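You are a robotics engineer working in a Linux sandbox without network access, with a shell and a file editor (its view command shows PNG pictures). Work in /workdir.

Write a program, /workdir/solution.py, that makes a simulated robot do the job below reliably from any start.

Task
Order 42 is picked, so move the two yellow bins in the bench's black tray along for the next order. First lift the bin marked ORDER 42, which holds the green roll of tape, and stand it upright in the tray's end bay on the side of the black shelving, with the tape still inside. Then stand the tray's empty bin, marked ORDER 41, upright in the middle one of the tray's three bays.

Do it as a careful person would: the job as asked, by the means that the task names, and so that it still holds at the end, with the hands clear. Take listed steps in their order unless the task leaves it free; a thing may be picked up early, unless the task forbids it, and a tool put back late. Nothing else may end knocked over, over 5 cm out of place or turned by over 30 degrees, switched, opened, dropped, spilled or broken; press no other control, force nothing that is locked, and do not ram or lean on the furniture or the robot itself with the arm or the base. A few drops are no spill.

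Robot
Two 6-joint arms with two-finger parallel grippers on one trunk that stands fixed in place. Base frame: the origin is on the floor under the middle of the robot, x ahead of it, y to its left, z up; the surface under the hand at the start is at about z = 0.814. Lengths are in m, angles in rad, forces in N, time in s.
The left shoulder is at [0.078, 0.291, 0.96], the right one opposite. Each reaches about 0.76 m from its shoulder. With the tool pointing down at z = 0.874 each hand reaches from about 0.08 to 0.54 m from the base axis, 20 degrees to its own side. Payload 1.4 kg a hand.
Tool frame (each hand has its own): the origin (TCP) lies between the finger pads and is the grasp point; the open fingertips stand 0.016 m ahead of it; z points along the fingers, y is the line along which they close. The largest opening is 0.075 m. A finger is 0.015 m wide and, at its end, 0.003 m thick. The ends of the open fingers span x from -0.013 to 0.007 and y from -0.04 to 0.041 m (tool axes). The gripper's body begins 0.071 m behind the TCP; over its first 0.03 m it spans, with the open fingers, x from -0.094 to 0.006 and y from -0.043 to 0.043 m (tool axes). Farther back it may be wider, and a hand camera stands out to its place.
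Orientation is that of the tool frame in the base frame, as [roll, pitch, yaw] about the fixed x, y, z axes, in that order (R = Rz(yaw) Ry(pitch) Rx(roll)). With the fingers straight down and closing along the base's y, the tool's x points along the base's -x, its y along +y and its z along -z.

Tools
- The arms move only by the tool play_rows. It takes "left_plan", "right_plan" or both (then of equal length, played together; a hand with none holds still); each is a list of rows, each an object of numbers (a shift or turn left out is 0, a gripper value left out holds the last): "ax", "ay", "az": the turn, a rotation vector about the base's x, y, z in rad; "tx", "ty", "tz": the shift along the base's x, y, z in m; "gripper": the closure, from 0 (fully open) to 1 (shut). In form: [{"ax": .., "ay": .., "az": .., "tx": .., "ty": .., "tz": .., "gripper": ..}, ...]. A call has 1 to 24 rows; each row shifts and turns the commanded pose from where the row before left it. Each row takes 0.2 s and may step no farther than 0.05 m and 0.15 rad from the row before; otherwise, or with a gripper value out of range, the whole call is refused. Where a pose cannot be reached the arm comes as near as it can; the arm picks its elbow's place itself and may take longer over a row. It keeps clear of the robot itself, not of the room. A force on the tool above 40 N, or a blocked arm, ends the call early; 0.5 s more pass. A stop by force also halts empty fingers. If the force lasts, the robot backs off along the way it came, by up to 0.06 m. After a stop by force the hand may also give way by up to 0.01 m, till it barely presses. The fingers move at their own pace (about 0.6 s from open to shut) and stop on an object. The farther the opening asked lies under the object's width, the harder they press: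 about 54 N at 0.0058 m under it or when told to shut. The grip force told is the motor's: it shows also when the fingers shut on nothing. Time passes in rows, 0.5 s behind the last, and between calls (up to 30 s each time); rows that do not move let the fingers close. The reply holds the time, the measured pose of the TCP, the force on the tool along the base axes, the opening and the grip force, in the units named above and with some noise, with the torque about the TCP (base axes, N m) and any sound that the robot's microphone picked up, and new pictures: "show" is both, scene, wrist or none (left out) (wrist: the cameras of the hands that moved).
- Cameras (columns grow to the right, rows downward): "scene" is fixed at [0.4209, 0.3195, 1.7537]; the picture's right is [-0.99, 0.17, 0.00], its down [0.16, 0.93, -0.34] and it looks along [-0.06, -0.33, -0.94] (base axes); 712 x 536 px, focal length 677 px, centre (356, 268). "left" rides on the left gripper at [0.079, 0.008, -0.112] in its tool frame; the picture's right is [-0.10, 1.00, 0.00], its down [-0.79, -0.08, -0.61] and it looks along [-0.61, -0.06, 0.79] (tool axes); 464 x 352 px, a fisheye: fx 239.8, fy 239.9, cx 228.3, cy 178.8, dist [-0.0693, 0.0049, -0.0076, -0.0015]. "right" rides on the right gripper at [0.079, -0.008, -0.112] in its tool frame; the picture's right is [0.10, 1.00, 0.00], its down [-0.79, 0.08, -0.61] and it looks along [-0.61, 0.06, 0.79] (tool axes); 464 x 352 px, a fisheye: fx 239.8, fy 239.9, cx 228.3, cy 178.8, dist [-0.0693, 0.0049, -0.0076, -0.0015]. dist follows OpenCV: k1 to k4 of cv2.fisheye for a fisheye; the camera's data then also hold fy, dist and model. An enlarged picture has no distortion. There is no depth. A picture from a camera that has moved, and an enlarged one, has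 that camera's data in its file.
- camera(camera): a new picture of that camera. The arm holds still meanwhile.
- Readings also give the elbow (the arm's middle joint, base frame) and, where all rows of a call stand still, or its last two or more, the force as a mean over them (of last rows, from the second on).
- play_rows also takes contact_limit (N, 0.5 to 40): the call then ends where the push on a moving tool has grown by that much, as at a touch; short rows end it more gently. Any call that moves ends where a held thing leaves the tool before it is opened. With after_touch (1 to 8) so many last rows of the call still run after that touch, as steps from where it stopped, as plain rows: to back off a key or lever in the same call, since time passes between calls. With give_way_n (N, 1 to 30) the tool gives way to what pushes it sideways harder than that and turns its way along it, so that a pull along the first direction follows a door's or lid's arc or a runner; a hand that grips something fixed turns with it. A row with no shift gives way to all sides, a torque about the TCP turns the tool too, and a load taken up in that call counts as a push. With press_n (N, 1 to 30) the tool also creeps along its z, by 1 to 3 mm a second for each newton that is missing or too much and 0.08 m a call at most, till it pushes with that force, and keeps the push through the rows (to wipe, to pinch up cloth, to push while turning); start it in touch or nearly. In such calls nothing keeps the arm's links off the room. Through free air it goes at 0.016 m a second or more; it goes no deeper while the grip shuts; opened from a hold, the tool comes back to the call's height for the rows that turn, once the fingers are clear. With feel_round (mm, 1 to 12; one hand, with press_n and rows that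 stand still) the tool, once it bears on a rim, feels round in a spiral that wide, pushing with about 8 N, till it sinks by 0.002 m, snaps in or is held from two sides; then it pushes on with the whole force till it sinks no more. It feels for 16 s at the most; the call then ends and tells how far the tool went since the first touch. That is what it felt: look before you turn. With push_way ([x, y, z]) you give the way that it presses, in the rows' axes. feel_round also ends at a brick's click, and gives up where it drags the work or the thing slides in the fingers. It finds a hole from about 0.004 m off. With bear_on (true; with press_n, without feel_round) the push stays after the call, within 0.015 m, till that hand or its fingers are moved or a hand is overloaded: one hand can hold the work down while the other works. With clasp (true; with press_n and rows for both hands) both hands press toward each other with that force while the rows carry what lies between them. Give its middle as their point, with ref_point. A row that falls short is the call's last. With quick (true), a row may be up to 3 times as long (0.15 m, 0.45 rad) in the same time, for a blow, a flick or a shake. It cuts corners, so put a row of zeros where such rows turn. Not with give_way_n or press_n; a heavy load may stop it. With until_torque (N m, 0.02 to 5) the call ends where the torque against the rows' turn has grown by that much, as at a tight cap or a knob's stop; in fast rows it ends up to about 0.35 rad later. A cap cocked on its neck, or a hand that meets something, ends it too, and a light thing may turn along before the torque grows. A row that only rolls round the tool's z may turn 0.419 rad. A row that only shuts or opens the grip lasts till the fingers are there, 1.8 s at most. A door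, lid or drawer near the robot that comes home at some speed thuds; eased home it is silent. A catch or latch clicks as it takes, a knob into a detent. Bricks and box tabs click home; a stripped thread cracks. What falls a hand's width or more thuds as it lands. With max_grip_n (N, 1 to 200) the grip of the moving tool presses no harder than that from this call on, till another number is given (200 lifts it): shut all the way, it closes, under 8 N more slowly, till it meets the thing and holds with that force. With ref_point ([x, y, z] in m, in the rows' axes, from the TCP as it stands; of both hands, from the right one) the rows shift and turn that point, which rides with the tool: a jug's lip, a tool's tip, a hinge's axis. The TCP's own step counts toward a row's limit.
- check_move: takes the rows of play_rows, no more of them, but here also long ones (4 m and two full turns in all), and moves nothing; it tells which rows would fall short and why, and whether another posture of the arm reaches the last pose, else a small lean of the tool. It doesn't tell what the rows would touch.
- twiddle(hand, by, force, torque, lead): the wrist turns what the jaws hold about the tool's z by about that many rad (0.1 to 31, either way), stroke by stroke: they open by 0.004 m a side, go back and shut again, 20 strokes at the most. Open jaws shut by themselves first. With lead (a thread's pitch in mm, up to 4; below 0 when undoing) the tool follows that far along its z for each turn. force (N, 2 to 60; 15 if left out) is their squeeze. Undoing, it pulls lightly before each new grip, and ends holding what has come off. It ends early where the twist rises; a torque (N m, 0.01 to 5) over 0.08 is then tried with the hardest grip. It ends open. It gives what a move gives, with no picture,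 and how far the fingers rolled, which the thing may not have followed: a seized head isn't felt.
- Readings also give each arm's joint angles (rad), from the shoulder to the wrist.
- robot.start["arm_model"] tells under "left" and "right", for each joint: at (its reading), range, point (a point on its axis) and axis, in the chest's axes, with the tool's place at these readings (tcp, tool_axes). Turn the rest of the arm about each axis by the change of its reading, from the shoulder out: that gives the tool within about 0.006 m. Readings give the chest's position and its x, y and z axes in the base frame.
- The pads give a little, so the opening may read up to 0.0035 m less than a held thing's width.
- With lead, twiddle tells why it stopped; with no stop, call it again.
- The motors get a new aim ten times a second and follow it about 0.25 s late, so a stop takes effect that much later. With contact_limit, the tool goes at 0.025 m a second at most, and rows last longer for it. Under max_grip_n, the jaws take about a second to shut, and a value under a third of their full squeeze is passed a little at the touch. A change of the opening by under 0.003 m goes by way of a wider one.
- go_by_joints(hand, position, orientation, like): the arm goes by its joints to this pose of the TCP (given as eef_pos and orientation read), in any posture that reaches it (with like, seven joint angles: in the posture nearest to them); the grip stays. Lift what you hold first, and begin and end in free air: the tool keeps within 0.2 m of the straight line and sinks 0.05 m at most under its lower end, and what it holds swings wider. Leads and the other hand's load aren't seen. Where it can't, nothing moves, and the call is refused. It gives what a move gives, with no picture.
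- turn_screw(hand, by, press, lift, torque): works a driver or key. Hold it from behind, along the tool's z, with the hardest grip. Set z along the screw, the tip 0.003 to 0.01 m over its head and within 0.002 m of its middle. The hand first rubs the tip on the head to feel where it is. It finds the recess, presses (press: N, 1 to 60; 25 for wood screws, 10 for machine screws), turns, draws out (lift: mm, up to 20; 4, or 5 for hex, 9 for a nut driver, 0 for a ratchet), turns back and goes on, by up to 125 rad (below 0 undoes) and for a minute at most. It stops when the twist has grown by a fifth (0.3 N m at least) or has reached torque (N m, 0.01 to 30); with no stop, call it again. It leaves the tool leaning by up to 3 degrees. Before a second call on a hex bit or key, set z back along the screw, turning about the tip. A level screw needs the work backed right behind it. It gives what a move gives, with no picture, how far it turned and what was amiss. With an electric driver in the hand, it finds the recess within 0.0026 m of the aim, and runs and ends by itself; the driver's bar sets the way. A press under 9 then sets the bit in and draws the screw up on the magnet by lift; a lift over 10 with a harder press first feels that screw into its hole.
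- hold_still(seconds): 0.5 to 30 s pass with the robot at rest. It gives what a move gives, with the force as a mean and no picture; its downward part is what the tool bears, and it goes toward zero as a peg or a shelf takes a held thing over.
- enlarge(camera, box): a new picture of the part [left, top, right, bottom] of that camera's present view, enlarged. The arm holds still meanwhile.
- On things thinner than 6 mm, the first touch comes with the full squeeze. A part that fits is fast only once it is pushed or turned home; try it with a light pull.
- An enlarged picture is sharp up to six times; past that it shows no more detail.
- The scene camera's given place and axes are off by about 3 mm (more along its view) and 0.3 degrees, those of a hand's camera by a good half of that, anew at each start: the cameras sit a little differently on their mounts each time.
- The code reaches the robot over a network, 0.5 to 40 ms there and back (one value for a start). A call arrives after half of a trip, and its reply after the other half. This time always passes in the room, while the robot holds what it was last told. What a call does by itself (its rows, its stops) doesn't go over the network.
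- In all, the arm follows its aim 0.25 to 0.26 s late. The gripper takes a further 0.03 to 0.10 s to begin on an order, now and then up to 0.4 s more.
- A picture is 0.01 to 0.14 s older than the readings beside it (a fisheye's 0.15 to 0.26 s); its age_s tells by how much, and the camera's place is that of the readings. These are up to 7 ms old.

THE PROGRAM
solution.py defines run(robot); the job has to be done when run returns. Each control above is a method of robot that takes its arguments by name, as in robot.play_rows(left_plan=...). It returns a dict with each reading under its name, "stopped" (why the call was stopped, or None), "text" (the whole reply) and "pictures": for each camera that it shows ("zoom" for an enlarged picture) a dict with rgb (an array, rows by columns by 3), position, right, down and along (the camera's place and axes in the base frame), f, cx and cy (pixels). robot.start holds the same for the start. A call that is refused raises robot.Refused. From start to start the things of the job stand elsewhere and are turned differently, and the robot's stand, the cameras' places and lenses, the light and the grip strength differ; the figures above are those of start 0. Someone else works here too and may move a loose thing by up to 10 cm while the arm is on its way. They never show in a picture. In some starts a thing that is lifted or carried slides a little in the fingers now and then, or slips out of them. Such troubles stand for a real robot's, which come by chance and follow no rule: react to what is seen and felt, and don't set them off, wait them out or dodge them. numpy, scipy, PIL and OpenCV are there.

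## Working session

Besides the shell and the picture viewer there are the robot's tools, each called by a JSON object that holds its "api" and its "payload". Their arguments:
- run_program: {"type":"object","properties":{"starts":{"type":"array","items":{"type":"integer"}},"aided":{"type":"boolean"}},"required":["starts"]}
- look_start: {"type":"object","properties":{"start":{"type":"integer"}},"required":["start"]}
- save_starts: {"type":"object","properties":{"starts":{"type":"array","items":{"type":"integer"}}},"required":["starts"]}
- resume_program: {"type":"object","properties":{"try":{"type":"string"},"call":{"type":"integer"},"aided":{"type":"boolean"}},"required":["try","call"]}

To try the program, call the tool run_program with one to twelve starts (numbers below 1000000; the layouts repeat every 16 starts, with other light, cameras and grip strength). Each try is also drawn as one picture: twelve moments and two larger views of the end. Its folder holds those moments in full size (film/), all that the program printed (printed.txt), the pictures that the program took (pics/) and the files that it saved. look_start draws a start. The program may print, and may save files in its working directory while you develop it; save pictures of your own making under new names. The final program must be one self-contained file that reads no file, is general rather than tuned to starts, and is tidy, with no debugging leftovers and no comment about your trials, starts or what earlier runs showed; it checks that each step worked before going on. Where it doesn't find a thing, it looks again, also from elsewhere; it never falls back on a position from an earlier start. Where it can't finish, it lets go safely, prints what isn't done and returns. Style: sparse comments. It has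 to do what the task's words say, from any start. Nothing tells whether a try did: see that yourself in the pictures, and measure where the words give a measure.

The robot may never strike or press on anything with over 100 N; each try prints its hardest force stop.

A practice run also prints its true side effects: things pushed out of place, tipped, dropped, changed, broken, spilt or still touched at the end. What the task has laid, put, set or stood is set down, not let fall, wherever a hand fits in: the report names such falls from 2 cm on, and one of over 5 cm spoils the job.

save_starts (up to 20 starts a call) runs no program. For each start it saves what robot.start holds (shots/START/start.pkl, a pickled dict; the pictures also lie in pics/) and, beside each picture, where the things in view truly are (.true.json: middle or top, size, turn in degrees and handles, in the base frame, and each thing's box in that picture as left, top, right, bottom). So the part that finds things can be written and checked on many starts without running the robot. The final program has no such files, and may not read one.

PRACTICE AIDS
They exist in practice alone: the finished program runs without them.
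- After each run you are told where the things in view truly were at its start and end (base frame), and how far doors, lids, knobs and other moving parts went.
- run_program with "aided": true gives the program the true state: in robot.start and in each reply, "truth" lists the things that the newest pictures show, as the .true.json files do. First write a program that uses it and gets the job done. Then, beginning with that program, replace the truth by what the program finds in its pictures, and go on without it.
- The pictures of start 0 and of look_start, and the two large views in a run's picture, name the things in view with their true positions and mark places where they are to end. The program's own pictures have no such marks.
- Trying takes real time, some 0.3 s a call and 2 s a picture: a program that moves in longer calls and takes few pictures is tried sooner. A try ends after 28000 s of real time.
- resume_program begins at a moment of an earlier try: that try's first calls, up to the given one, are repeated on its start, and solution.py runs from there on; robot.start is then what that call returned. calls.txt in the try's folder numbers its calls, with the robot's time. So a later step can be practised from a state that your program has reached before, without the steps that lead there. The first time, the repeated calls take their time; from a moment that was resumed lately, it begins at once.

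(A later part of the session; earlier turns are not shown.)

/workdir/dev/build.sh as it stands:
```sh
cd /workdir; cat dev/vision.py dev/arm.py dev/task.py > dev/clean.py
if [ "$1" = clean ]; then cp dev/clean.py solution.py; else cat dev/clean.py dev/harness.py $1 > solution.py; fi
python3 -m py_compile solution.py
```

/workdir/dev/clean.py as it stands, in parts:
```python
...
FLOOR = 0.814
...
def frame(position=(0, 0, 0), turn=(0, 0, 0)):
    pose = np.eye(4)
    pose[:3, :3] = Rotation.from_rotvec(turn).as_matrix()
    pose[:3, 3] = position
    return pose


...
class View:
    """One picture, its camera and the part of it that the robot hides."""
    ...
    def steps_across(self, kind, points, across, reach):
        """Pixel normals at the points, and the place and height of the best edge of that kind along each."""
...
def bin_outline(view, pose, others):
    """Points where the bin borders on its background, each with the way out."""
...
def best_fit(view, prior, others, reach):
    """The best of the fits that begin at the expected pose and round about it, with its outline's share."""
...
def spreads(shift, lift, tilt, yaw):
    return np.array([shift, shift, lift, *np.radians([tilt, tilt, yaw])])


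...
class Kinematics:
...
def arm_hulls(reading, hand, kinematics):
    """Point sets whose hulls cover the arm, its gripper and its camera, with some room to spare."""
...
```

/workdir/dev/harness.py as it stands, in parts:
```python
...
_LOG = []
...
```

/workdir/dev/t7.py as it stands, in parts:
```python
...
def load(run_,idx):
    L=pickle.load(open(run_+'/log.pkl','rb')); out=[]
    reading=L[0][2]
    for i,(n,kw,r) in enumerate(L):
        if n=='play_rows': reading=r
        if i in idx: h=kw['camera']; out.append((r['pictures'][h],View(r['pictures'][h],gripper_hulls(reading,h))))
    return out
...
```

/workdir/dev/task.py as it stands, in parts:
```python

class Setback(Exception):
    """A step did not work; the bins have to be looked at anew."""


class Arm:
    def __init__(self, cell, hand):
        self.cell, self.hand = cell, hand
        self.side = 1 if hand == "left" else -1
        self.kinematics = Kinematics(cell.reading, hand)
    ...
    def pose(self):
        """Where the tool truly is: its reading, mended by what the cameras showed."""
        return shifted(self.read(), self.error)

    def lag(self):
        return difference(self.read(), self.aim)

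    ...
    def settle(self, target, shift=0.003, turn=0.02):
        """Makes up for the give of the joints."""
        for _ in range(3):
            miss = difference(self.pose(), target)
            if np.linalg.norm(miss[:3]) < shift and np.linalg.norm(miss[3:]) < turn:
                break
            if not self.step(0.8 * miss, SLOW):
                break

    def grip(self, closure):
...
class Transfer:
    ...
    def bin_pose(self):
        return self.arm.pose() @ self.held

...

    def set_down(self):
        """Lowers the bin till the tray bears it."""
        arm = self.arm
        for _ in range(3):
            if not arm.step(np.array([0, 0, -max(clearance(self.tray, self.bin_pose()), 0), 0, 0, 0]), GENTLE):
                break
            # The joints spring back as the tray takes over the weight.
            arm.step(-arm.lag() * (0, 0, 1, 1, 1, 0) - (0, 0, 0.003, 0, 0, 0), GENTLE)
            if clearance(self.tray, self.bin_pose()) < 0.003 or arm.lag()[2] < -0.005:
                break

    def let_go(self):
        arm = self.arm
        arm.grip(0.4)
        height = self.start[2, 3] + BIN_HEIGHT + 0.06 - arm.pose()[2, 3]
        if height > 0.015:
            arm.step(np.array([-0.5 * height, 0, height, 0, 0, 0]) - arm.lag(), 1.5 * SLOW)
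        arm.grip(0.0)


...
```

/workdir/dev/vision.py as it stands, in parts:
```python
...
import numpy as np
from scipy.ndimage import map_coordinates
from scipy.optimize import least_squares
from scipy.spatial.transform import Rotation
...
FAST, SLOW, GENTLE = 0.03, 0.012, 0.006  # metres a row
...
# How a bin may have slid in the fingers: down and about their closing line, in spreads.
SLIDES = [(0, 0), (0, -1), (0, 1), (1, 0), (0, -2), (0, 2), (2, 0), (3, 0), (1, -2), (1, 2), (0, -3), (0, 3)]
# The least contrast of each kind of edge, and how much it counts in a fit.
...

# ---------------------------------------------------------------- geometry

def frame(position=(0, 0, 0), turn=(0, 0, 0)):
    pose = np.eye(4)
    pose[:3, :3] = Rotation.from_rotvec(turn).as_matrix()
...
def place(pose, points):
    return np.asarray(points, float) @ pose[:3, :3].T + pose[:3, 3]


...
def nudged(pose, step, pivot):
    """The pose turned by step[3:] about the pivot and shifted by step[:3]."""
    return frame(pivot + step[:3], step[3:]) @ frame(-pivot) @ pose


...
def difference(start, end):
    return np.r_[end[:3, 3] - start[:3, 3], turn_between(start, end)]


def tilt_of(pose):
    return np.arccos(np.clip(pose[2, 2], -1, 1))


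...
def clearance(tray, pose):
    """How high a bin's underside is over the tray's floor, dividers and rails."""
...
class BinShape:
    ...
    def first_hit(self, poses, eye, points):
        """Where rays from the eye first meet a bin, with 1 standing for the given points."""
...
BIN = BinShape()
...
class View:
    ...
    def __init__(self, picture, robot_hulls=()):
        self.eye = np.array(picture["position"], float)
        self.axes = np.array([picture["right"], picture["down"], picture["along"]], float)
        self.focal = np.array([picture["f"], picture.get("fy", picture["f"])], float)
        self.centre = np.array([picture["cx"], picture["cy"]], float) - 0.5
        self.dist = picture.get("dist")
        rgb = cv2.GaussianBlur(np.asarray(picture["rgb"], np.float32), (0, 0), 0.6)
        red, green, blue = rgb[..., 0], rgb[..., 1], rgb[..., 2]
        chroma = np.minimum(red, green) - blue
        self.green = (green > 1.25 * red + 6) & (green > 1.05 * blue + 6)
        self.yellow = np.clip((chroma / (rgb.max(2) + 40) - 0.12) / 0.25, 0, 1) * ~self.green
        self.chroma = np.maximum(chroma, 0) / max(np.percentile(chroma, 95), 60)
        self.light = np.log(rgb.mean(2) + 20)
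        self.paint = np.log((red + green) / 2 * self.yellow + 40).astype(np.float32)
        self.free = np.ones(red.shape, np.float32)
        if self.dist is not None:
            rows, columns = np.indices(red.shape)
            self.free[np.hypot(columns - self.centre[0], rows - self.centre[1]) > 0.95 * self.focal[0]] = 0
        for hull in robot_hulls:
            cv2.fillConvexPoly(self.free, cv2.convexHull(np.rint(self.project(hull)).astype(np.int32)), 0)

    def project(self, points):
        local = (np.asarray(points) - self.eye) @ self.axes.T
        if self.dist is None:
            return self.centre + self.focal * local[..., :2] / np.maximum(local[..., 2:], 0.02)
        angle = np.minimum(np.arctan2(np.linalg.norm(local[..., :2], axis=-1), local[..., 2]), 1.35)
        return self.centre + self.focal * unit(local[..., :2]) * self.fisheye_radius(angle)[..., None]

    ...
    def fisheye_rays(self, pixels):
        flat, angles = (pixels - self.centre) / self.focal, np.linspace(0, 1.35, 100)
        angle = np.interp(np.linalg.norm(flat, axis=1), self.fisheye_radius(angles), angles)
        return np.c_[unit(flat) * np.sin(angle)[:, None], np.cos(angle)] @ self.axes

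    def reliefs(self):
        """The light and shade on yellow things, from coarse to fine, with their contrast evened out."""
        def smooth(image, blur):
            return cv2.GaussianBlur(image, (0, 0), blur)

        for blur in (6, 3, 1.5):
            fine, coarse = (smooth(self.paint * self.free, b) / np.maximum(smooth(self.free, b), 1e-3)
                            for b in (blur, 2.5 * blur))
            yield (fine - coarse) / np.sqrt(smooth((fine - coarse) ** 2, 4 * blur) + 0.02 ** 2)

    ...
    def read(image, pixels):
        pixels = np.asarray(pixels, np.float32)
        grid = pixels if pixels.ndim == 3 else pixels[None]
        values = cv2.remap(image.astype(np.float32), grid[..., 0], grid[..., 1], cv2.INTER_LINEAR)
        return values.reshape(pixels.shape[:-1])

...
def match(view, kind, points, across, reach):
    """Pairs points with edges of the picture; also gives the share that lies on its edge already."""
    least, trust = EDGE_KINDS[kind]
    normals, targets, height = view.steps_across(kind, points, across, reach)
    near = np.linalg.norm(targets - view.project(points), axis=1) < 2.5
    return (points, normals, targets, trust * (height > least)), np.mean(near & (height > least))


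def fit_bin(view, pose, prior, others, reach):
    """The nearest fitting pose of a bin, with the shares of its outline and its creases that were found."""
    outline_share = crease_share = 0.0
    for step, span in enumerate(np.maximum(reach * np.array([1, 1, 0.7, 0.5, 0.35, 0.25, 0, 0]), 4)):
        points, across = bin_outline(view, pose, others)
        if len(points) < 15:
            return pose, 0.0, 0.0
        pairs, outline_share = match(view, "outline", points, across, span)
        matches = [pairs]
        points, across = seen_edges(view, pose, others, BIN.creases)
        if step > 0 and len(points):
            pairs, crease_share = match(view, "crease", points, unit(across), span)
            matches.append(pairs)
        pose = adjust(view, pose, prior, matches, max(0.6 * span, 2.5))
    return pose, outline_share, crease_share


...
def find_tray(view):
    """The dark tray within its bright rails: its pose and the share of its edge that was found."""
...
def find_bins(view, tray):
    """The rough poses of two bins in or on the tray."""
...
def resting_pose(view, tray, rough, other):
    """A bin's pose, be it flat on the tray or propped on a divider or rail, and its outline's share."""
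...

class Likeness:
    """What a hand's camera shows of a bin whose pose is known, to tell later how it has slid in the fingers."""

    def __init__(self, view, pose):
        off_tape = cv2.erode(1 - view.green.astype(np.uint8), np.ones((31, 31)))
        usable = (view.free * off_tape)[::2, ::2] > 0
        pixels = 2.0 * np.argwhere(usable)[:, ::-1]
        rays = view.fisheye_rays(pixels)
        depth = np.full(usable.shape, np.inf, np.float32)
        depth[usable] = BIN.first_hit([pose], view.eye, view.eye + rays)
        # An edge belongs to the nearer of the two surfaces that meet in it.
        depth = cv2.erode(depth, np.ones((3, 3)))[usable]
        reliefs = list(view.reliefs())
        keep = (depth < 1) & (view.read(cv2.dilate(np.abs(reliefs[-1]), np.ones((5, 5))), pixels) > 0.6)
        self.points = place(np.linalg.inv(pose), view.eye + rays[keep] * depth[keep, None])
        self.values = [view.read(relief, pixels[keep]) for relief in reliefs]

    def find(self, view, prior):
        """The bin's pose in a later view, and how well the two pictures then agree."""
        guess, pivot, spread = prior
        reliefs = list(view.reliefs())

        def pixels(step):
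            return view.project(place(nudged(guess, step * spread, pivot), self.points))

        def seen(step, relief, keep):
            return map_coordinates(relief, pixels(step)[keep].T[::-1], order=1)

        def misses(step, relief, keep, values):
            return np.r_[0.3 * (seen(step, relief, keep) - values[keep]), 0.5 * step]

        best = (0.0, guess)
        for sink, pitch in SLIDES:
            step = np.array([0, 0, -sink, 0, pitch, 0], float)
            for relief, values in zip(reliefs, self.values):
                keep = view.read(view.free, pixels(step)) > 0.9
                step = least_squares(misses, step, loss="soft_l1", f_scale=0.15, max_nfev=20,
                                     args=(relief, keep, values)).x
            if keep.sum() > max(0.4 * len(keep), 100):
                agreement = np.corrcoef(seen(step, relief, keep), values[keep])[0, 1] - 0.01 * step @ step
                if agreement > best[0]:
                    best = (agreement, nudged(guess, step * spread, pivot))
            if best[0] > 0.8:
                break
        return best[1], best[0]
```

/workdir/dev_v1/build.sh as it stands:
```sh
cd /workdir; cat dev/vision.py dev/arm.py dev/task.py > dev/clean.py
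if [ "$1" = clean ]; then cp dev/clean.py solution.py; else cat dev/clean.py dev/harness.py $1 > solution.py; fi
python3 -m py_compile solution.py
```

```bash
cd /workdir && grep -h -B1 "^set_down" runs/010_*/trace.txt runs/011_*/trace.txt | grep -v "^--" | sed -E 's/est \[[^]]*\] //; s/err\[[^]]*\]//; s/grasp.*//' | cut -c1-170
```

```text
track  #30 t=34 y-0.4 t0.7 f30 TRUE d[3 2 1] y0 t1 f29  lag[6 4 12 | 2.2 -2.5 0.3] gap9.5 
set_down#33 t=39 y-0.0 t0.9 f-0 TRUE d[3 2 0] y0 t1 f0  lag[4 3 2 | 0.5 -0.7 -0.1] gap9.5 F[-4.8, -2.7, -2.0]
track  #68 t=84 y-0.4 t0.7 f31 TRUE d[4 3 1] y0 t0 f31  lag[6 -7 6 | -1.1 -1.7 0.2] gap9.9 
set_down#71 t=90 y-0.1 t0.6 f0 TRUE d[4 3 1] y0 t0 f0  lag[4 -4 -0 | -0.2 -0.2 -0.0] gap9.9 F[-3.3, 2.1, -1.5]
track  #27 t=31 y0.5 t2.2 f33 TRUE d[-2  1  3] y0 t0 f32  lag[7 2 12 | 1.7 -2.7 -0.0] gap10.5 
set_down#30 t=37 y0.6 t1.9 f1 TRUE d[-2  3  3] y0 t0 f0  lag[6 3 2 | 0.5 -1.3 -0.1] gap10.5 F[-4.5, -2.1, -2.3]
track  #61 t=79 y0.4 t0.5 f30 TRUE d[-2 -1  4] y0 t1 f25  lag[6 -6 6 | -1.3 -1.4 0.2] gap10.3 
set_down#68 t=91 y0.6 t0.2 f4 TRUE d[-3 -2  4] y0 t1 f0  lag[2 -2 -3 | -0.0 0.0 -0.0] gap10.3 F[-5.4, 3.7, -1.4]
track  #38 t=46 y0.2 t0.8 f34 TRUE d[-3 -1  0] y0 t1 f35  lag[5 5 13 | 2.2 -2.6 0.3] gap10.0 
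set_down#41 t=52 y0.6 t0.8 f-2 TRUE d[-4  1 -1] y0 t0 f0  lag[6 5 5 | 0.9 -1.0 -0.1] gap10.0 F[-4.2, -3.3, -2.8]
track  #82 t=98 y0.2 t1.0 f30 TRUE d[-3 -4  1] y0 t2 f27  lag[6 -6 7 | -1.4 -1.5 0.4] gap10.1 
set_down#85 t=105 y0.4 t0.7 f2 TRUE d[-4 -5  0] y0 t2 f0  lag[5 -5 0 | -0.4 -0.8 0.2] gap10.1 F[-4.1, 3.0, -1.5]
track  #32 t=34 y0.4 t0.5 f32 TRUE d[-6 -3 -1] y0 t1 f32  lag[7 2 15 | 0.6 -2.8 0.0] gap9.8 
set_down#35 t=38 y0.4 t0.7 f-3 TRUE d[-6 -2 -2] y0 t0 f0  lag[9 2 5 | 0.4 -1.3 0.1] gap9.8 F[-4.8, 0.2, -1.8]
track  #73 t=88 y-0.2 t0.8 f31 TRUE d[-6 -4 -1] y0 t1 f31  lag[4 -6 5 | -1.6 -1.6 0.3] gap10.6 
set_down#76 t=94 y0.0 t0.6 f-2 TRUE d[-6 -3 -1] y0 t1 f0  lag[1 -3 -3 | -0.3 -0.0 0.1] gap10.6 F[-5.9, 4.8, -2.3]
track  #28 t=32 y-0.3 t0.3 f35 TRUE d[-2 -6  0] y0 t1 f33  lag[5 4 15 | 2.3 -2.8 0.1] gap10.0 
set_down#31 t=39 y-0.1 t0.8 f-1 TRUE d[-3 -5  0] y0 t1 f0  lag[6 2 1 | 0.5 -1.2 -0.1] gap10.0 F[-3.3, -1.0, -0.4]
track  #78 t=94 y0.1 t0.8 f30 TRUE d[-1 -6  1] y0 t1 f29  lag[5 -5 6 | -1.3 -1.2 0.2] gap9.9 
set_down#81 t=101 y0.1 t1.1 f0 TRUE d[-2 -6  0] y0 t1 f0  lag[4 -4 1 | -0.4 -0.4 0.2] gap9.9 F[-5.7, 3.7, -1.7]
track  #29 t=32 y0.2 t0.7 f33 TRUE d[ 0  1 -1] y0 t1 f32  lag[6 2 18 | 1.8 -2.7 0.1] gap9.9 
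set_down#32 t=36 y0.3 t0.8 f-1 TRUE d[ 0  2 -1] y0 t1 f0  lag[5 2 4 | 0.6 -1.0 0.0] gap9.9 F[-4.7, 0.0, -3.0]
track  #81 t=98 y0.1 t0.2 f32 TRUE d[-1  1  2] y0 t1 f29  lag[7 -6 8 | -1.7 -1.9 0.3] gap10.4 
set_down#84 t=104 y0.2 t0.3 f1 TRUE d[0 1 1] y0 t0 f0  lag[2 -1 -2 | -0.2 -0.4 0.2] gap10.4 F[-10.6, 6.5, -4.3]
track  #35 t=39 y-0.1 t0.4 f33 TRUE d[-7 -5  3] y0 t1 f30  lag[7 4 13 | 1.9 -2.9 0.2] gap9.6 
set_down#38 t=43 y0.4 t0.4 f1 TRUE d[-8 -3  1] y0 t0 f0  lag[7 3 1 | 0.7 -1.4 -0.2] gap9.6 F[-3.8, -1.2, -1.5]
track  #80 t=95 y-0.0 t1.5 f28 TRUE d[-6 -5  3] y0 t2 f24  lag[5 -6 6 | -1.2 -1.6 0.0] gap9.9 
set_down#83 t=101 y-0.2 t1.4 f3 TRUE d[-6 -5  2] y0 t2 f0  lag[3 -3 -2 | -0.2 -0.5 0.2] gap9.9 F[-3.6, 2.6, 0.0]
track  #28 t=32 y-0.1 t0.8 f32 TRUE d[-3  2  1] y0 t0 f31  lag[6 4 14 | 1.6 -2.9 0.3] gap9.9 
set_down#33 t=39 y0.1 t0.7 f2 TRUE d[-4  3 -2] y0 t2 f-1  lag[5 3 -2 | 0.1 -0.5 0.1] gap9.9 F[-3.7, -0.7, 0.0]
track  #65 t=80 y0.4 t0.6 f30 TRUE d[-3  2  3] y0 t1 f26  lag[4 -9 8 | -2.0 -1.3 0.3] gap10.2 
set_down#68 t=87 y0.5 t0.3 f2 TRUE d[-2  3  2] y0 t0 f0  lag[1 -3 -2 | -0.1 -0.2 0.3] gap10.2 F[-5.2, 4.0, -1.4]
track  #68 t=93 y-0.2 t0.2 f32 TRUE d[-5  2  2] y0 t1 f29  lag[6 5 13 | 1.8 -2.5 0.2] gap10.9 
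set_down#71 t=99 y0.1 t0.2 f2 TRUE d[2 4 3] y0 t0 f0  lag[4 4 1 | 0.5 -0.5 -0.0] gap10.9 F[-2.9, -2.1, -1.1]
track  #125 t=166 y0.4 t1.0 f29 TRUE d[-6  1 11] y0 t3 f13  lag[5 -6 13 | -1.8 -2.4 0.2] gap11.6 
set_down#132 t=178 y0.5 t1.6 f5 TRUE d[-1  3  6] y-1 t2 f0  lag[1 -4 -3 | -0.3 0.2 0.1] gap11.3 F[-1.6, 2.1, 0.7]
track  #71 t=76 y-0.2 t0.3 f32 TRUE d[ 5  3 -3] y0 t1 f33  lag[6 4 14 | 2.4 -2.6 0.1] gap10.1 
set_down#74 t=82 y-0.1 t0.7 f-2 TRUE d[ 4  3 -3] y0 t1 f-1  lag[6 4 4 | 0.7 -1.2 0.1] gap10.1 F[-4.2, -1.5, -2.2]
track! #116 t=128 y0.4 t1.6 f15 TRUE d[5 4 2] y0 t2 f13  lag[6 -5 13 | -1.8 -2.4 -0.4] gap11.2 L0.67 0.99
set_down#119 t=135 y0.2 t1.5 f-0 TRUE d[6 4 1] y0 t1 f0  lag[5 -5 3 | -0.9 -0.8 -0.3] gap11.2 F[-4.6, 2.1, -2.0]
track! #80 t=105 y0.1 t0.8 f29 TRUE d[ 1 -3 20] y0 t6 f3  lag[-30 6 -35 | 4.4 8.9 -1.5] gap11.4 L0.37
set_down#83 t=112 y0.5 t4.8 f23 TRUE d[ 3 -4 24] y1 t6 f2  lag[-15 4 -8 | 2.2 3.2 -1.5] gap11.1 F[4.6, -0.6, 1.6]
track  #116 t=155 y-0.2 t1.5 f29 TRUE d[ 3 -2  3] y0 t2 f26  lag[7 -7 8 | -1.4 -2.0 0.5] gap9.8 
set_down#119 t=162 y0.1 t1.9 f3 TRUE d[ 4 -2  2] y0 t2 f0  lag[1 -3 -3 | -0.2 -0.3 0.3] gap9.8 F[-5.3, 4.5, -2.0]
track! #35 t=39 y0.2 t2.7 f13 TRUE d[ 1 -1  2] y0 t3 f11  lag[-13 -12 -9 | -3.2 3.4 -0.4] gap11.4 L0.81 0.83
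set_down#38 t=44 y-0.6 t3.7 f12 TRUE d[ 2 -1  1] y-1 t4 f9  lag[-4 -5 -3 | -1.0 0.7 0.4] gap11.4 F[4.5, 1.8, 2.4]
track  #67 t=77 y0.2 t1.3 f31 TRUE d[0 0 3] y0 t1 f28  lag[7 4 14 | 1.7 -2.8 0.2] gap10.8 
set_down#70 t=82 y0.5 t1.0 f2 TRUE d[-1  1  3] y0 t0 f0  lag[7 4 2 | 0.4 -0.7 -0.1] gap10.8 F[-5.1, -0.5, -1.8]
track! #122 t=153 y0.3 t3.3 f14 TRUE d[ 0 -1  4] y0 t2 f12  lag[-7 -7 -47 | 0.8 5.0 0.2] gap10.7 L0.50 0.94
set_down#125 t=160 y0.3 t3.5 f15 TRUE d[ 1 -1  7] y0 t2 f12  lag[-7 -6 -7 | -0.4 1.6 0.2] gap10.7 F[1.1, 2.9, 1.0]
track  #173 t=232 y0.0 t0.6 f33 TRUE d[-13  -8  -6] y1 t15 f4  lag[7 -6 21 | -2.2 -3.4 0.1] gap10.1 
set_down#180 t=244 y0.7 t6.3 f2 TRUE d[-7 -9 -7] y2 t10 f-3  lag[-2 -0 -3 | 0.4 0.1 -0.3] gap10.1 F[3.5, -2.4, 3.4]
track! #47 t=62 y0.7 t0.3 f5 TRUE d[ 1 -8  5] y0 t0 f0  lag[-3 -4 -5 | -0.7 1.4 -0.7] gap11.1 L0.71 0.98
set_down#52 t=70 y0.3 t1.6 f3 TRUE d[ 3 -9  6] y0 t1 f0  lag[-3 -3 -3 | 0.0 0.6 -0.4] gap11.1 F[4.9, 1.6, 2.9]
track! #104 t=139 y0.9 t3.6 f21 TRUE d[ 0 -7  5] y0 t4 f14  lag[7 -5 18 | -2.1 -2.6 0.3] gap10.9 L0.70 0.97
set_down#109 t=148 y0.8 t2.7 f2 TRUE d[ 1 -8  4] y1 t2 f-1  lag[5 -4 -1 | -0.3 -0.3 0.3] gap11.2 F[-5.8, 4.3, -1.7]
track  #70 t=84 y-0.2 t0.2 f33 TRUE d[-4  5 -2] y0 t3 f30  lag[6 4 17 | 2.0 -2.8 0.3] gap10.1 
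set_down#73 t=91 y0.2 t0.4 f-1 TRUE d[-4  4 -3] y0 t3 f0  lag[3 2 -1 | 0.2 -0.5 -0.0] gap10.1 F[-7.2, -2.3, -2.3]
track  #147 t=179 y-0.2 t0.2 f32 TRUE d[-4  2 -2] y0 t0 f33  lag[4 -5 7 | -1.1 -1.6 0.4] gap9.9 
set_down#150 t=186 y0.1 t0.3 f-3 TRUE d[-4  2 -3] y0 t0 f0  lag[2 -3 -2 | -0.1 -0.2 0.1] gap9.9 F[-6.7, 3.9, -2.4]
```

```bash
cd /workdir && python3 - <<'EOF'
s=open('dev/vision.py').read()
old=s[s.index("class Likeness:"):]
new='''class Likeness:
    """What a hand's camera shows of a bin whose pose is known, to tell later how it has slid in the fingers."""

    def __init__(self, view, pose):
        off_tape = cv2.erode(1 - view.green.astype(np.uint8), np.ones((31, 31)))
        usable = (view.free * off_tape)[::2, ::2] > 0
        pixels = 2.0 * np.argwhere(usable)[:, ::-1]
        rays = view.fisheye_rays(pixels)
        depth = np.full(usable.shape, np.inf, np.float32)
        depth[usable] = BIN.first_hit([pose], view.eye, view.eye + rays)
        # An edge belongs to the nearer of the two surfaces that meet in it.
        depth = cv2.erode(depth, np.ones((3, 3)))[usable]
        reliefs = list(view.reliefs())
        keep = (depth < 1) & (view.read(cv2.dilate(np.abs(reliefs[-1]), np.ones((5, 5))), pixels) > 0.6)
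        if keep.sum() < 200:
            raise Setback("the hand's camera does not show the bin")
        self.points = place(np.linalg.inv(pose), view.eye + rays[keep] * depth[keep, None])
        self.values = [view.read(relief, pixels[keep]) for relief in reliefs]
        # Far parts count for more, lest the gripped rim outweigh them.
        self.weights = depth[keep] / depth[keep].sum()

    def find(self, view, prior):
        """The bin's pose in a later view, and how well the two pictures then agree."""
        guess, pivot, spread = prior
        levels = [(relief, np.gradient(relief), values) for relief, values in zip(view.reliefs(), self.values)]

        def pixels(step):
            return view.project(place(nudged(guess, step * spread, pivot), self.points))

        best = (0.0, guess)
        for sink, pitch in SLIDES:
            step = np.array([0, 0, -sink, 0, pitch, 0], float)
            at = pixels(step)
            flow = np.stack([(pixels(step + 1e-3 * e) - at) / 1e-3 for e in np.eye(6)], -1)
            for relief, (down, right), values in levels:
                for _ in range(6):
                    miss = view.read(relief, at) - values
                    slope = view.read(right, at) * flow[:, 0].T + view.read(down, at) * flow[:, 1].T
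                    weights = self.weights * (view.read(view.free, at) > 0.9)
                    weighted = 100 * slope * weights / np.hypot(1, miss / 0.5)
                    step -= np.linalg.solve(weighted @ slope.T + np.eye(6), weighted @ miss + step)
                    at = pixels(step)
            if weights.sum() > 0.4:
                (a, both), (_, b) = np.cov(view.read(relief, at), values, aweights=weights)
                agreement = both / np.sqrt(a * b + 1e-9) - 0.01 * step @ step
                if agreement > best[0]:
                    best = (agreement, nudged(guess, step * spread, pivot))
        return best[1], best[0]
'''
s=s.replace(old,new)
s=s.replace("for blur in (6, 3, 1.5):","for blur in (3, 1.5):").replace("from coarse to fine, with","coarse and fine, with")
s=s.replace("from scipy.ndimage import map_coordinates\n","")
s=s.replace("SLIDES = [(0, 0), (0, -1), (0, 1), (1, 0), (0, -2), (0, 2), (2, 0), (3, 0), (1, -2), (1, 2), (0, -3), (0, 3)]","SLIDES = [(sink, pitch) for sink in range(4) for pitch in range(-3, 4) if sink + abs(pitch) <= 4]")
s=s.replace('''

# ---------------------------------------------------------------- geometry
''','''

class Setback(Exception):
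    """A step did not work; the bins have to be looked at anew."""


# ---------------------------------------------------------------- geometry
''')
open('dev/vision.py','w').write(s)
s=open('dev/task.py').read()
s=s.replace('''class Setback(Exception):
    """A step did not work; the bins have to be looked at anew."""


''','')
s=s.replace('''        """Makes up for the give of the joints."""
        for _ in range(3):
            miss = difference(self.pose(), target)
            if np.linalg.norm(miss[:3]) < shift and np.linalg.norm(miss[3:]) < turn:
                break
            if not self.step(0.8 * miss, SLOW):
                break
''','''        """Makes up for the give of the joints, but does not bear down on what holds the hand up."""
        for _ in range(3):
            miss = difference(self.pose(), target)
            if np.linalg.norm(miss[:3]) < shift and np.linalg.norm(miss[3:]) < turn:
                break
            if self.lag()[2] + miss[2] < -0.016 or not self.step(0.8 * miss, SLOW):
                break
''')
old=s[s.index("    def set_down(self):"):s.index("    def let_go(self):")]
new='''    def set_down(self):
        """Lowers the bin till the tray bears it and the arm no longer hangs below its command."""
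        arm = self.arm
        for _ in range(5):
            height = clearance(self.tray, self.bin_pose())
            if height > 0.003 and arm.lag()[2] > -0.005:
                arm.step(np.array([0, 0, -height, 0, 0, 0]), GENTLE)
            # The joints spring back as the tray takes over the weight.
            if not arm.step(-arm.lag() * (0, 0, 1, 1, 1, 0) - (0, 0, 0.003, 0, 0, 0), GENTLE):
                break
            if arm.lag()[2] < (0.001 if clearance(self.tray, self.bin_pose()) < 0.003 else -0.002):
                break

'''
s=s.replace(old,new)
open('dev/task.py','w').write(s)
EOF
sh dev/build.sh && python3 dev/t14.py | tail -1
grep -h "^sight" runs/009_*/printed.txt runs/01[01]_*/trace.txt | awk '{print $(NF-1), $NF}' | sort -k2 -n | head -30 | tr '\n' ';'
```

```text
Likeness 143 mean [-1.3  -1.2   0.21 -0.44  1.11  0.79  0.25] sd [4.36 3.68 1.93 1.08 3.17 0.08 0.03] p95 [7.4 7.1 3.1 2.1 5.3] max [13.  13.  10.4  3.7 18.4] minA 0.44
0.95 0.70;0.95 0.71;0.97 0.76;0.98 0.78;0.99 0.79;0.99 0.81;0.99 0.83;0.97 0.84;1.00 0.84;0.86 0.85;0.99 0.85;0.97 0.86;0.99 0.86;0.99 0.87;-1.4] 0.88;-1.5] 0.88;0.99 0.88;1.00 0.88;-1.3] 0.89;0.96 0.89;0.96 0.90;0.97 0.90;0.95 0.91;0.99 0.91;0.99 0.92;-0.0] 0.93;0.92 0.93;0.97 0.93;1.00 0.93;1.00 0.93;
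```

```bash
cd /workdir && cat > dev/t17.py <<'EOF'
import sys,pickle
sys.path.insert(0,'dev')
from clean import *
L=pickle.load(open(sys.argv[1]+'/log.pkl','rb')); ims=[]
K={h:Kinematics(L[0][2],h) for h in ('left','right')}
reading=L[0][2]
for i,(n,kw,r) in enumerate(L):
    if n=='play_rows': reading=r
    if n=='enlarge' and str(i) in sys.argv[2:]:
        pic=r['pictures']['zoom']; v=View(pic,[H for h in K for H in arm_hulls(reading,h,K[h])])
        T=[frame((*t['centre'][:2],FLOOR),(0,0,np.radians(t['yaw']+90))) for t in r['truth'] if t['name']=='parts bin' and t['centre'][2]<1]
        T.sort(key=lambda p:np.linalg.norm(v.project(place(p,(0,0,.06)))-np.array(v.free.shape[::-1])/2))
        p,s=best_fit(v,(T[0],T[0][:3,3],spreads(0.015,5e-4,0.1,2)),T[1:],24)
        pts,ac=bin_outline(v,p,T[1:]); nr,tg,hh=v.steps_across('outline',pts,ac,4)
        im=np.ascontiguousarray(pic['rgb'][:,:,::-1]).copy(); m=v.free<0.5; im[m]=(im[m]*0.6+np.array([90,0,0])).astype(np.uint8)
        for u,t,h in zip(v.project(pts),tg,hh):
            cv2.circle(im,(int(u[0]),int(u[1])),2,(0,0,255) if h<=0.12 else (255,0,255) if np.linalg.norm(t-u)>=2.5 else (0,200,0),-1)
        print(i,s,im.shape); ims.append(cv2.resize(im,(int(im.shape[1]*540/im.shape[0]),540)))
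cv2.imwrite('/tmp/m.png',np.hstack(ims))
EOF
python3 dev/t17.py runs/011_start23 4 12 80
```

```text
4 0.8194444444444444 (536, 712, 3)
12 0.7291666666666666 (536, 712, 3)
80 0.6991869918699187 (536, 712, 3)
```

View /tmp/m.png

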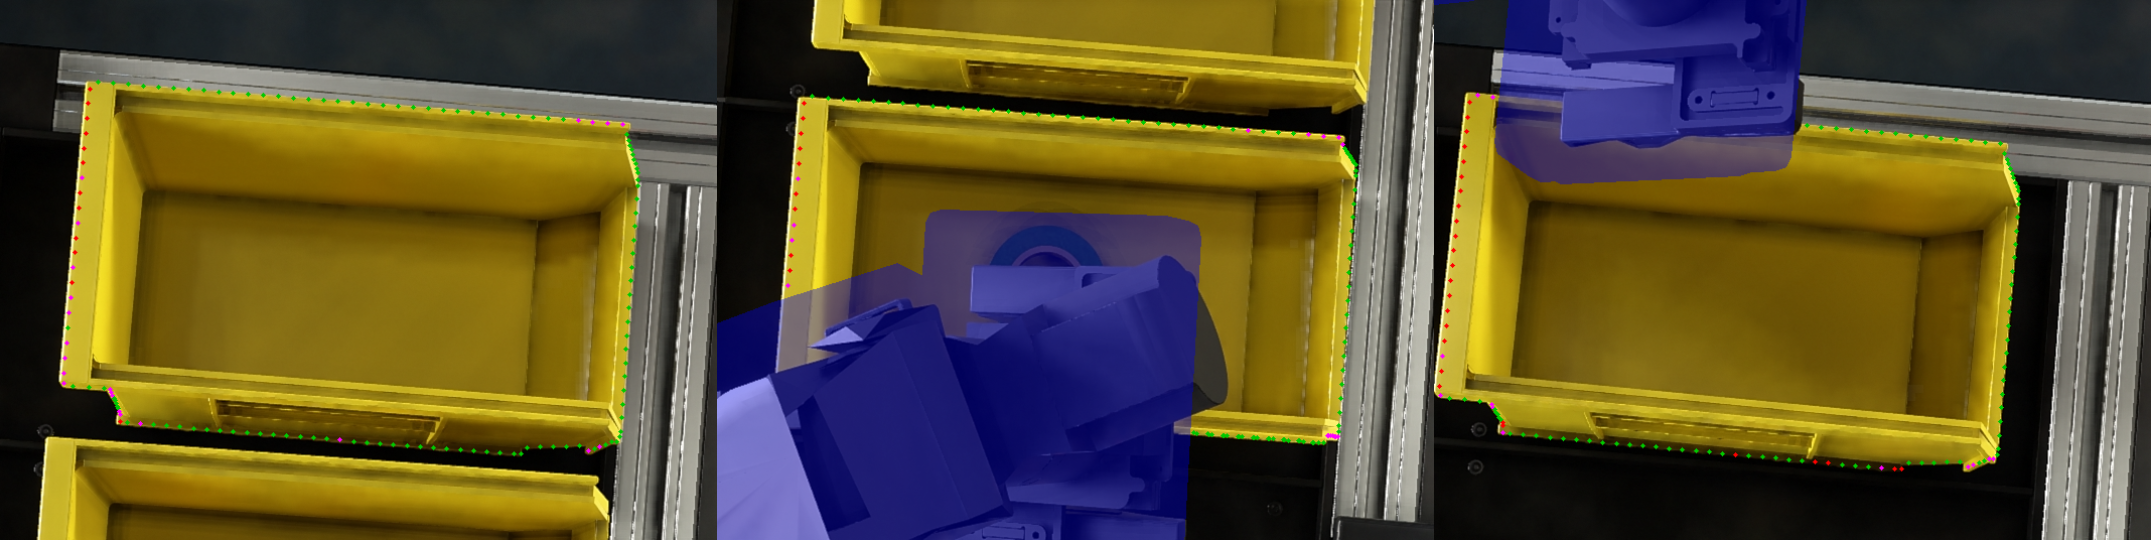

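```bash
cd /workdir && cat > dev/t18.py <<'EOF'
# survey and sight fits from the logs against truth
import sys,pickle,glob,os
os.environ['OMP_NUM_THREADS']='1'; os.environ['OPENBLAS_NUM_THREADS']='1'
sys.path.insert(0,'dev')
from clean import *
cv2.setNumThreads(1)
from multiprocessing import Pool
def one(run_):
    L=pickle.load(open(run_+'/log.pkl','rb')); out=[]
    K={h:Kinematics(L[0][2],h) for h in ('left','right')}
    reading=L[0][2]; tray=None
    for i,(n,kw,r) in enumerate(L):
        if n=='play_rows': reading=r
        if n=='camera' and kw['camera']=='scene':
            H=[H for h in K for H in arm_hulls(reading,h,K[h])]
            v=View(r['pictures']['scene'],H)
            if tray is None: tray,ts=find_tray(v)
            rough=find_bins(v,tray)
            for k in (0,1):
                z=L[i+1+k][2]; vz=View(z['pictures']['zoom'],H)
                p,s=resting_pose(vz,tray,rough[k],rough[1-k]); c=place(p,(0,0,.0635))
                T=[t for t in z.get('truth') or [] if t['name']=='parts bin' and t['centre'][2]<1]
                t=min(T,key=lambda t:np.linalg.norm(np.array(t['centre'])-c))
                out.append([*((c-t['centre'])*1000),np.degrees(tilt_of(p))-t['tilt'],s,t['tilt']])
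    return out
if __name__=='__main__':
    with Pool(2) as p: R=np.array(sum(p.map(one,sorted(glob.glob('runs/01[01]_*')),1),[]))
    np.set_printoptions(suppress=True,precision=2,linewidth=200)
    print(len(R),'mean',R.mean(0),'sd',R.std(0),'maxabs',np.abs(R).max(0),'min share',np.sort(R[:,4])[:8]); print(R[R[:,5]>1])
EOF
python3 dev/t18.py
python3 - <<'EOF'
s=open('dev/vision.py').read()
s=s.replace('''        self.dist = picture.get("dist")
''','''        self.dist = picture.get("dist")
        self.slack = max(2.5, 0.0025 * self.focal[0])
''')
s=s.replace("near = np.linalg.norm(targets - view.project(points), axis=1) < 2.5","near = np.linalg.norm(targets - view.project(points), axis=1) < view.slack")
s=s.replace('''    for step, span in enumerate(np.maximum(reach * np.array([1, 1, 0.7, 0.5, 0.35, 0.25, 0, 0]), 4)):
''','''    spans = np.maximum(reach * np.array([1, 1, 0.7, 0.5, 0.35, 0.25, 0, 0]), round(view.slack + 1.5))
    for step, span in enumerate(spans):
''')
open('dev/vision.py','w').write(s)
EOF
sh dev/build.sh; python3 dev/t18.py; python3 dev/t17.py runs/011_start23 4 12 80
```

```text
108 mean [-1.56 -0.93  0.62  0.04  0.95  0.33] sd [3.69 3.37 0.16 0.12 0.07 1.73] maxabs [ 7.57 10.18  1.09  0.91  1.   11.  ] min share [0.74 0.75 0.77 0.78 0.78 0.79 0.81 0.81]
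[[ 3.95 -1.91  0.59  0.7   1.    8.  ]
 [ 0.52 -1.41  1.09  0.91  0.84 11.  ]
 [ 0.13 -0.07  1.08 -0.15  0.92 10.  ]
 [-3.77  2.42  0.59  0.56  1.    7.  ]]
108 mean [-1.63 -0.96  0.66  0.04  0.98  0.33] sd [3.65 3.37 0.2  0.12 0.04 1.73] maxabs [ 7.58 10.19  1.4   0.84  1.   11.  ] min share [0.77 0.81 0.86 0.87 0.88 0.89 0.89 0.9 ]
[[ 3.96 -1.94  0.64  0.69  1.    8.  ]
 [-0.13 -1.19  1.4   0.84  0.99 11.  ]
 [-0.19 -0.    1.25 -0.2   0.99 10.  ]
 [-3.8   2.43  0.52  0.6   1.    7.  ]]
4 1.0 (536, 712, 3)
12 0.9354838709677419 (536, 712, 3)
80 0.8943089430894309 (536, 712, 3)
```

```bash
cd /workdir && cat > dev/byhand.py <<'EOF'

# ===== practice: blind the scene camera so that the hands have to look =====
_ta = tape_area
def tape_area(view, pose):
    a = _ta(view, pose)
    if view.dist is not None: print(f'hand green {a*1e4:.1f} cm2')
    return a if view.dist is not None else 0.0
_rp = resting_pose
def resting_pose(view, *a):
    p, s = _rp(view, *a)
    return p, (0.4 if int(abs(_LOG[0][2]['pictures']['scene']['position'][0]) * 1e4) % 2 else s)
EOF
sh dev/build.sh dev/byhand.py
```

```text
(no output)
```

{"api": "run_program", "payload": {"starts": [32,35,43,45], "aided": true}}

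```text
start 32: the program ran to its end; ended at 148 s after 134 calls; force stops 0; side effects: none; picture: runs/012_start32/film.png
truly, at the start (base frame, m): parts bin middle [0.45, 0.066, 0.877], turned -89.0 degrees; right tray bay top [0.433, -0.106, 0.814], turned -90.0 degrees; parts bin middle [0.452, 0.233, 0.877], turned -90.0 degrees; middle tray bay top [0.433, 0.062, 0.814], turned -90.0 degrees; insulating tape middle [0.436, 0.066, 0.827], turned -90.0 degrees
truly, at the end (base frame, m): parts bin middle [0.436, -0.107, 0.877], turned -91.0 degrees; right tray bay top [0.433, -0.106, 0.814], turned -90.0 degrees; parts bin middle [0.436, 0.061, 0.877], turned -90.0 degrees; middle tray bay top [0.433, 0.062, 0.814], turned -90.0 degrees; insulating tape middle [0.423, -0.106, 0.827], turned -91.0 degrees; parts bin middle [0.12, -0.633, 1.061], turned -179.0 degrees
truly, parts that move: clamp lever turns from 0 (shut) to 75 (open) degrees: 0 at the start, 0 to 0 on the way, 0 at the end; tablet holder slides from 0 (shut) to 60 (open) mm: -0 at the start, -0 to -0 on the way, -0 at the end
hand green 0.0 cm2
hand green 15.3 cm2
hand green 0.0 cm2
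hand green 13.4 cm2
hand green 0.0 cm2
hand green 14.6 cm2
Done: ORDER 42 stands in the end bay with its tape, and ORDER 41 in the middle bay.

start 35: the program ran to its end; ended at 161 s after 153 calls; force stops 0; side effects: none; picture: runs/012_start35/film.png
truly, at the start (base frame, m): parts bin middle [0.508, 0.016, 0.877], turned -89.0 degrees; right tray bay top [0.483, -0.156, 0.814], turned -90.0 degrees; parts bin middle [0.493, 0.189, 0.877], turned -88.0 degrees; middle tray bay top [0.483, 0.012, 0.814], turned -90.0 degrees; insulating tape middle [0.494, 0.016, 0.827], turned -90.0 degrees
truly, at the end (base frame, m): parts bin middle [0.483, -0.159, 0.877], turned -90.0 degrees; right tray bay top [0.483, -0.156, 0.814], turned -90.0 degrees; parts bin middle [0.484, 0.007, 0.877], turned -90.0 degrees; middle tray bay top [0.483, 0.012, 0.814], turned -90.0 degrees; insulating tape middle [0.469, -0.159, 0.827], turned -91.0 degrees; parts bin middle [0.17, -0.683, 1.061], turned -179.0 degrees
truly, parts that move: clamp lever turns from 0 (shut) to 75 (open) degrees: 0 at the start, 0 to 0 on the way, 0 at the end; tablet holder slides from 0 (shut) to 60 (open) mm: -0 at the start, -0 to -0 on the way, -0 at the end
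hand green 0.0 cm2
hand green 17.6 cm2
hand green 15.1 cm2
hand green 0.0 cm2
hand green 14.7 cm2
hand green 0.0 cm2
Done: ORDER 42 stands in the end bay with its tape, and ORDER 41 in the middle bay.

start 43: the program ran to its end; ended at 159 s after 140 calls; force stops 0; side effects: none; picture: runs/012_start43/film.png
truly, at the start (base frame, m): parts bin middle [0.536, 0.066, 0.877], turned -89.0 degrees; right tray bay top [0.533, -0.106, 0.814], turned -90.0 degrees; parts bin middle [0.537, 0.233, 0.877], turned -90.0 degrees; middle tray bay top [0.533, 0.063, 0.814], turned -90.0 degrees; insulating tape middle [0.523, 0.066, 0.827], turned -90.0 degrees
truly, at the end (base frame, m): parts bin middle [0.536, -0.105, 0.877], turned -90.0 degrees; right tray bay top [0.533, -0.106, 0.814], turned -90.0 degrees; parts bin middle [0.577, 0.068, 0.877], turned -90.0 degrees; middle tray bay top [0.533, 0.063, 0.814], turned -90.0 degrees; parts bin middle [0.22, -0.633, 1.061], turned -179.0 degrees; insulating tape middle [0.522, -0.105, 0.827], turned -91.0 degrees
truly, parts that move: clamp lever turns from 0 (shut) to 75 (open) degrees: 0 at the start, 0 to 0 on the way, 0 at the end; tablet holder slides from 0 (shut) to 60 (open) mm: -0 at the start, -0 to -0 on the way, -0 at the end
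hand green 0.0 cm2
hand green 17.1 cm2
hand green 0.0 cm2
hand green 16.0 cm2
hand green 0.0 cm2
hand green 16.0 cm2
Done: ORDER 42 stands in the end bay with its tape, and ORDER 41 in the middle bay.

start 45: the program ran to its end; ended at 163 s after 148 calls; force stops 0; side effects: none; picture: runs/012_start45/film.png
truly, at the start (base frame, m): parts bin middle [0.573, 0.066, 0.877], turned -89.0 degrees; right tray bay top [0.533, -0.106, 0.814], turned -90.0 degrees; parts bin middle [0.574, 0.233, 0.877], turned -90.0 degrees; middle tray bay top [0.533, 0.062, 0.814], turned -90.0 degrees; insulating tape middle [0.559, 0.066, 0.827], turned -90.0 degrees
truly, at the end (base frame, m): parts bin middle [0.54, -0.104, 0.877], turned -90.0 degrees; right tray bay top [0.533, -0.106, 0.814], turned -90.0 degrees; parts bin middle [0.537, 0.062, 0.877], turned -90.0 degrees; middle tray bay top [0.533, 0.062, 0.814], turned -90.0 degrees; parts bin middle [0.22, -0.633, 1.061], turned -179.0 degrees; insulating tape middle [0.527, -0.086, 0.827], turned -95.0 degrees
truly, parts that move: clamp lever turns from 0 (shut) to 75 (open) degrees: 0 at the start, 0 to 0 on the way, 0 at the end
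hand green 0.0 cm2
   !! call 19 t=21.5 None ["right hand out of reach, approached as far as the arm can: row 15 (row 15: the arm can't take that pose from this posture; short by 0.006 m an
hand green 10.8 cm2
hand green 0.0 cm2
hand green 11.1 cm2
hand green 0.0 cm2
hand green 11.6 cm2
Done: ORDER 42 stands in the end bay with its tape, and ORDER 41 in the middle bay.
```

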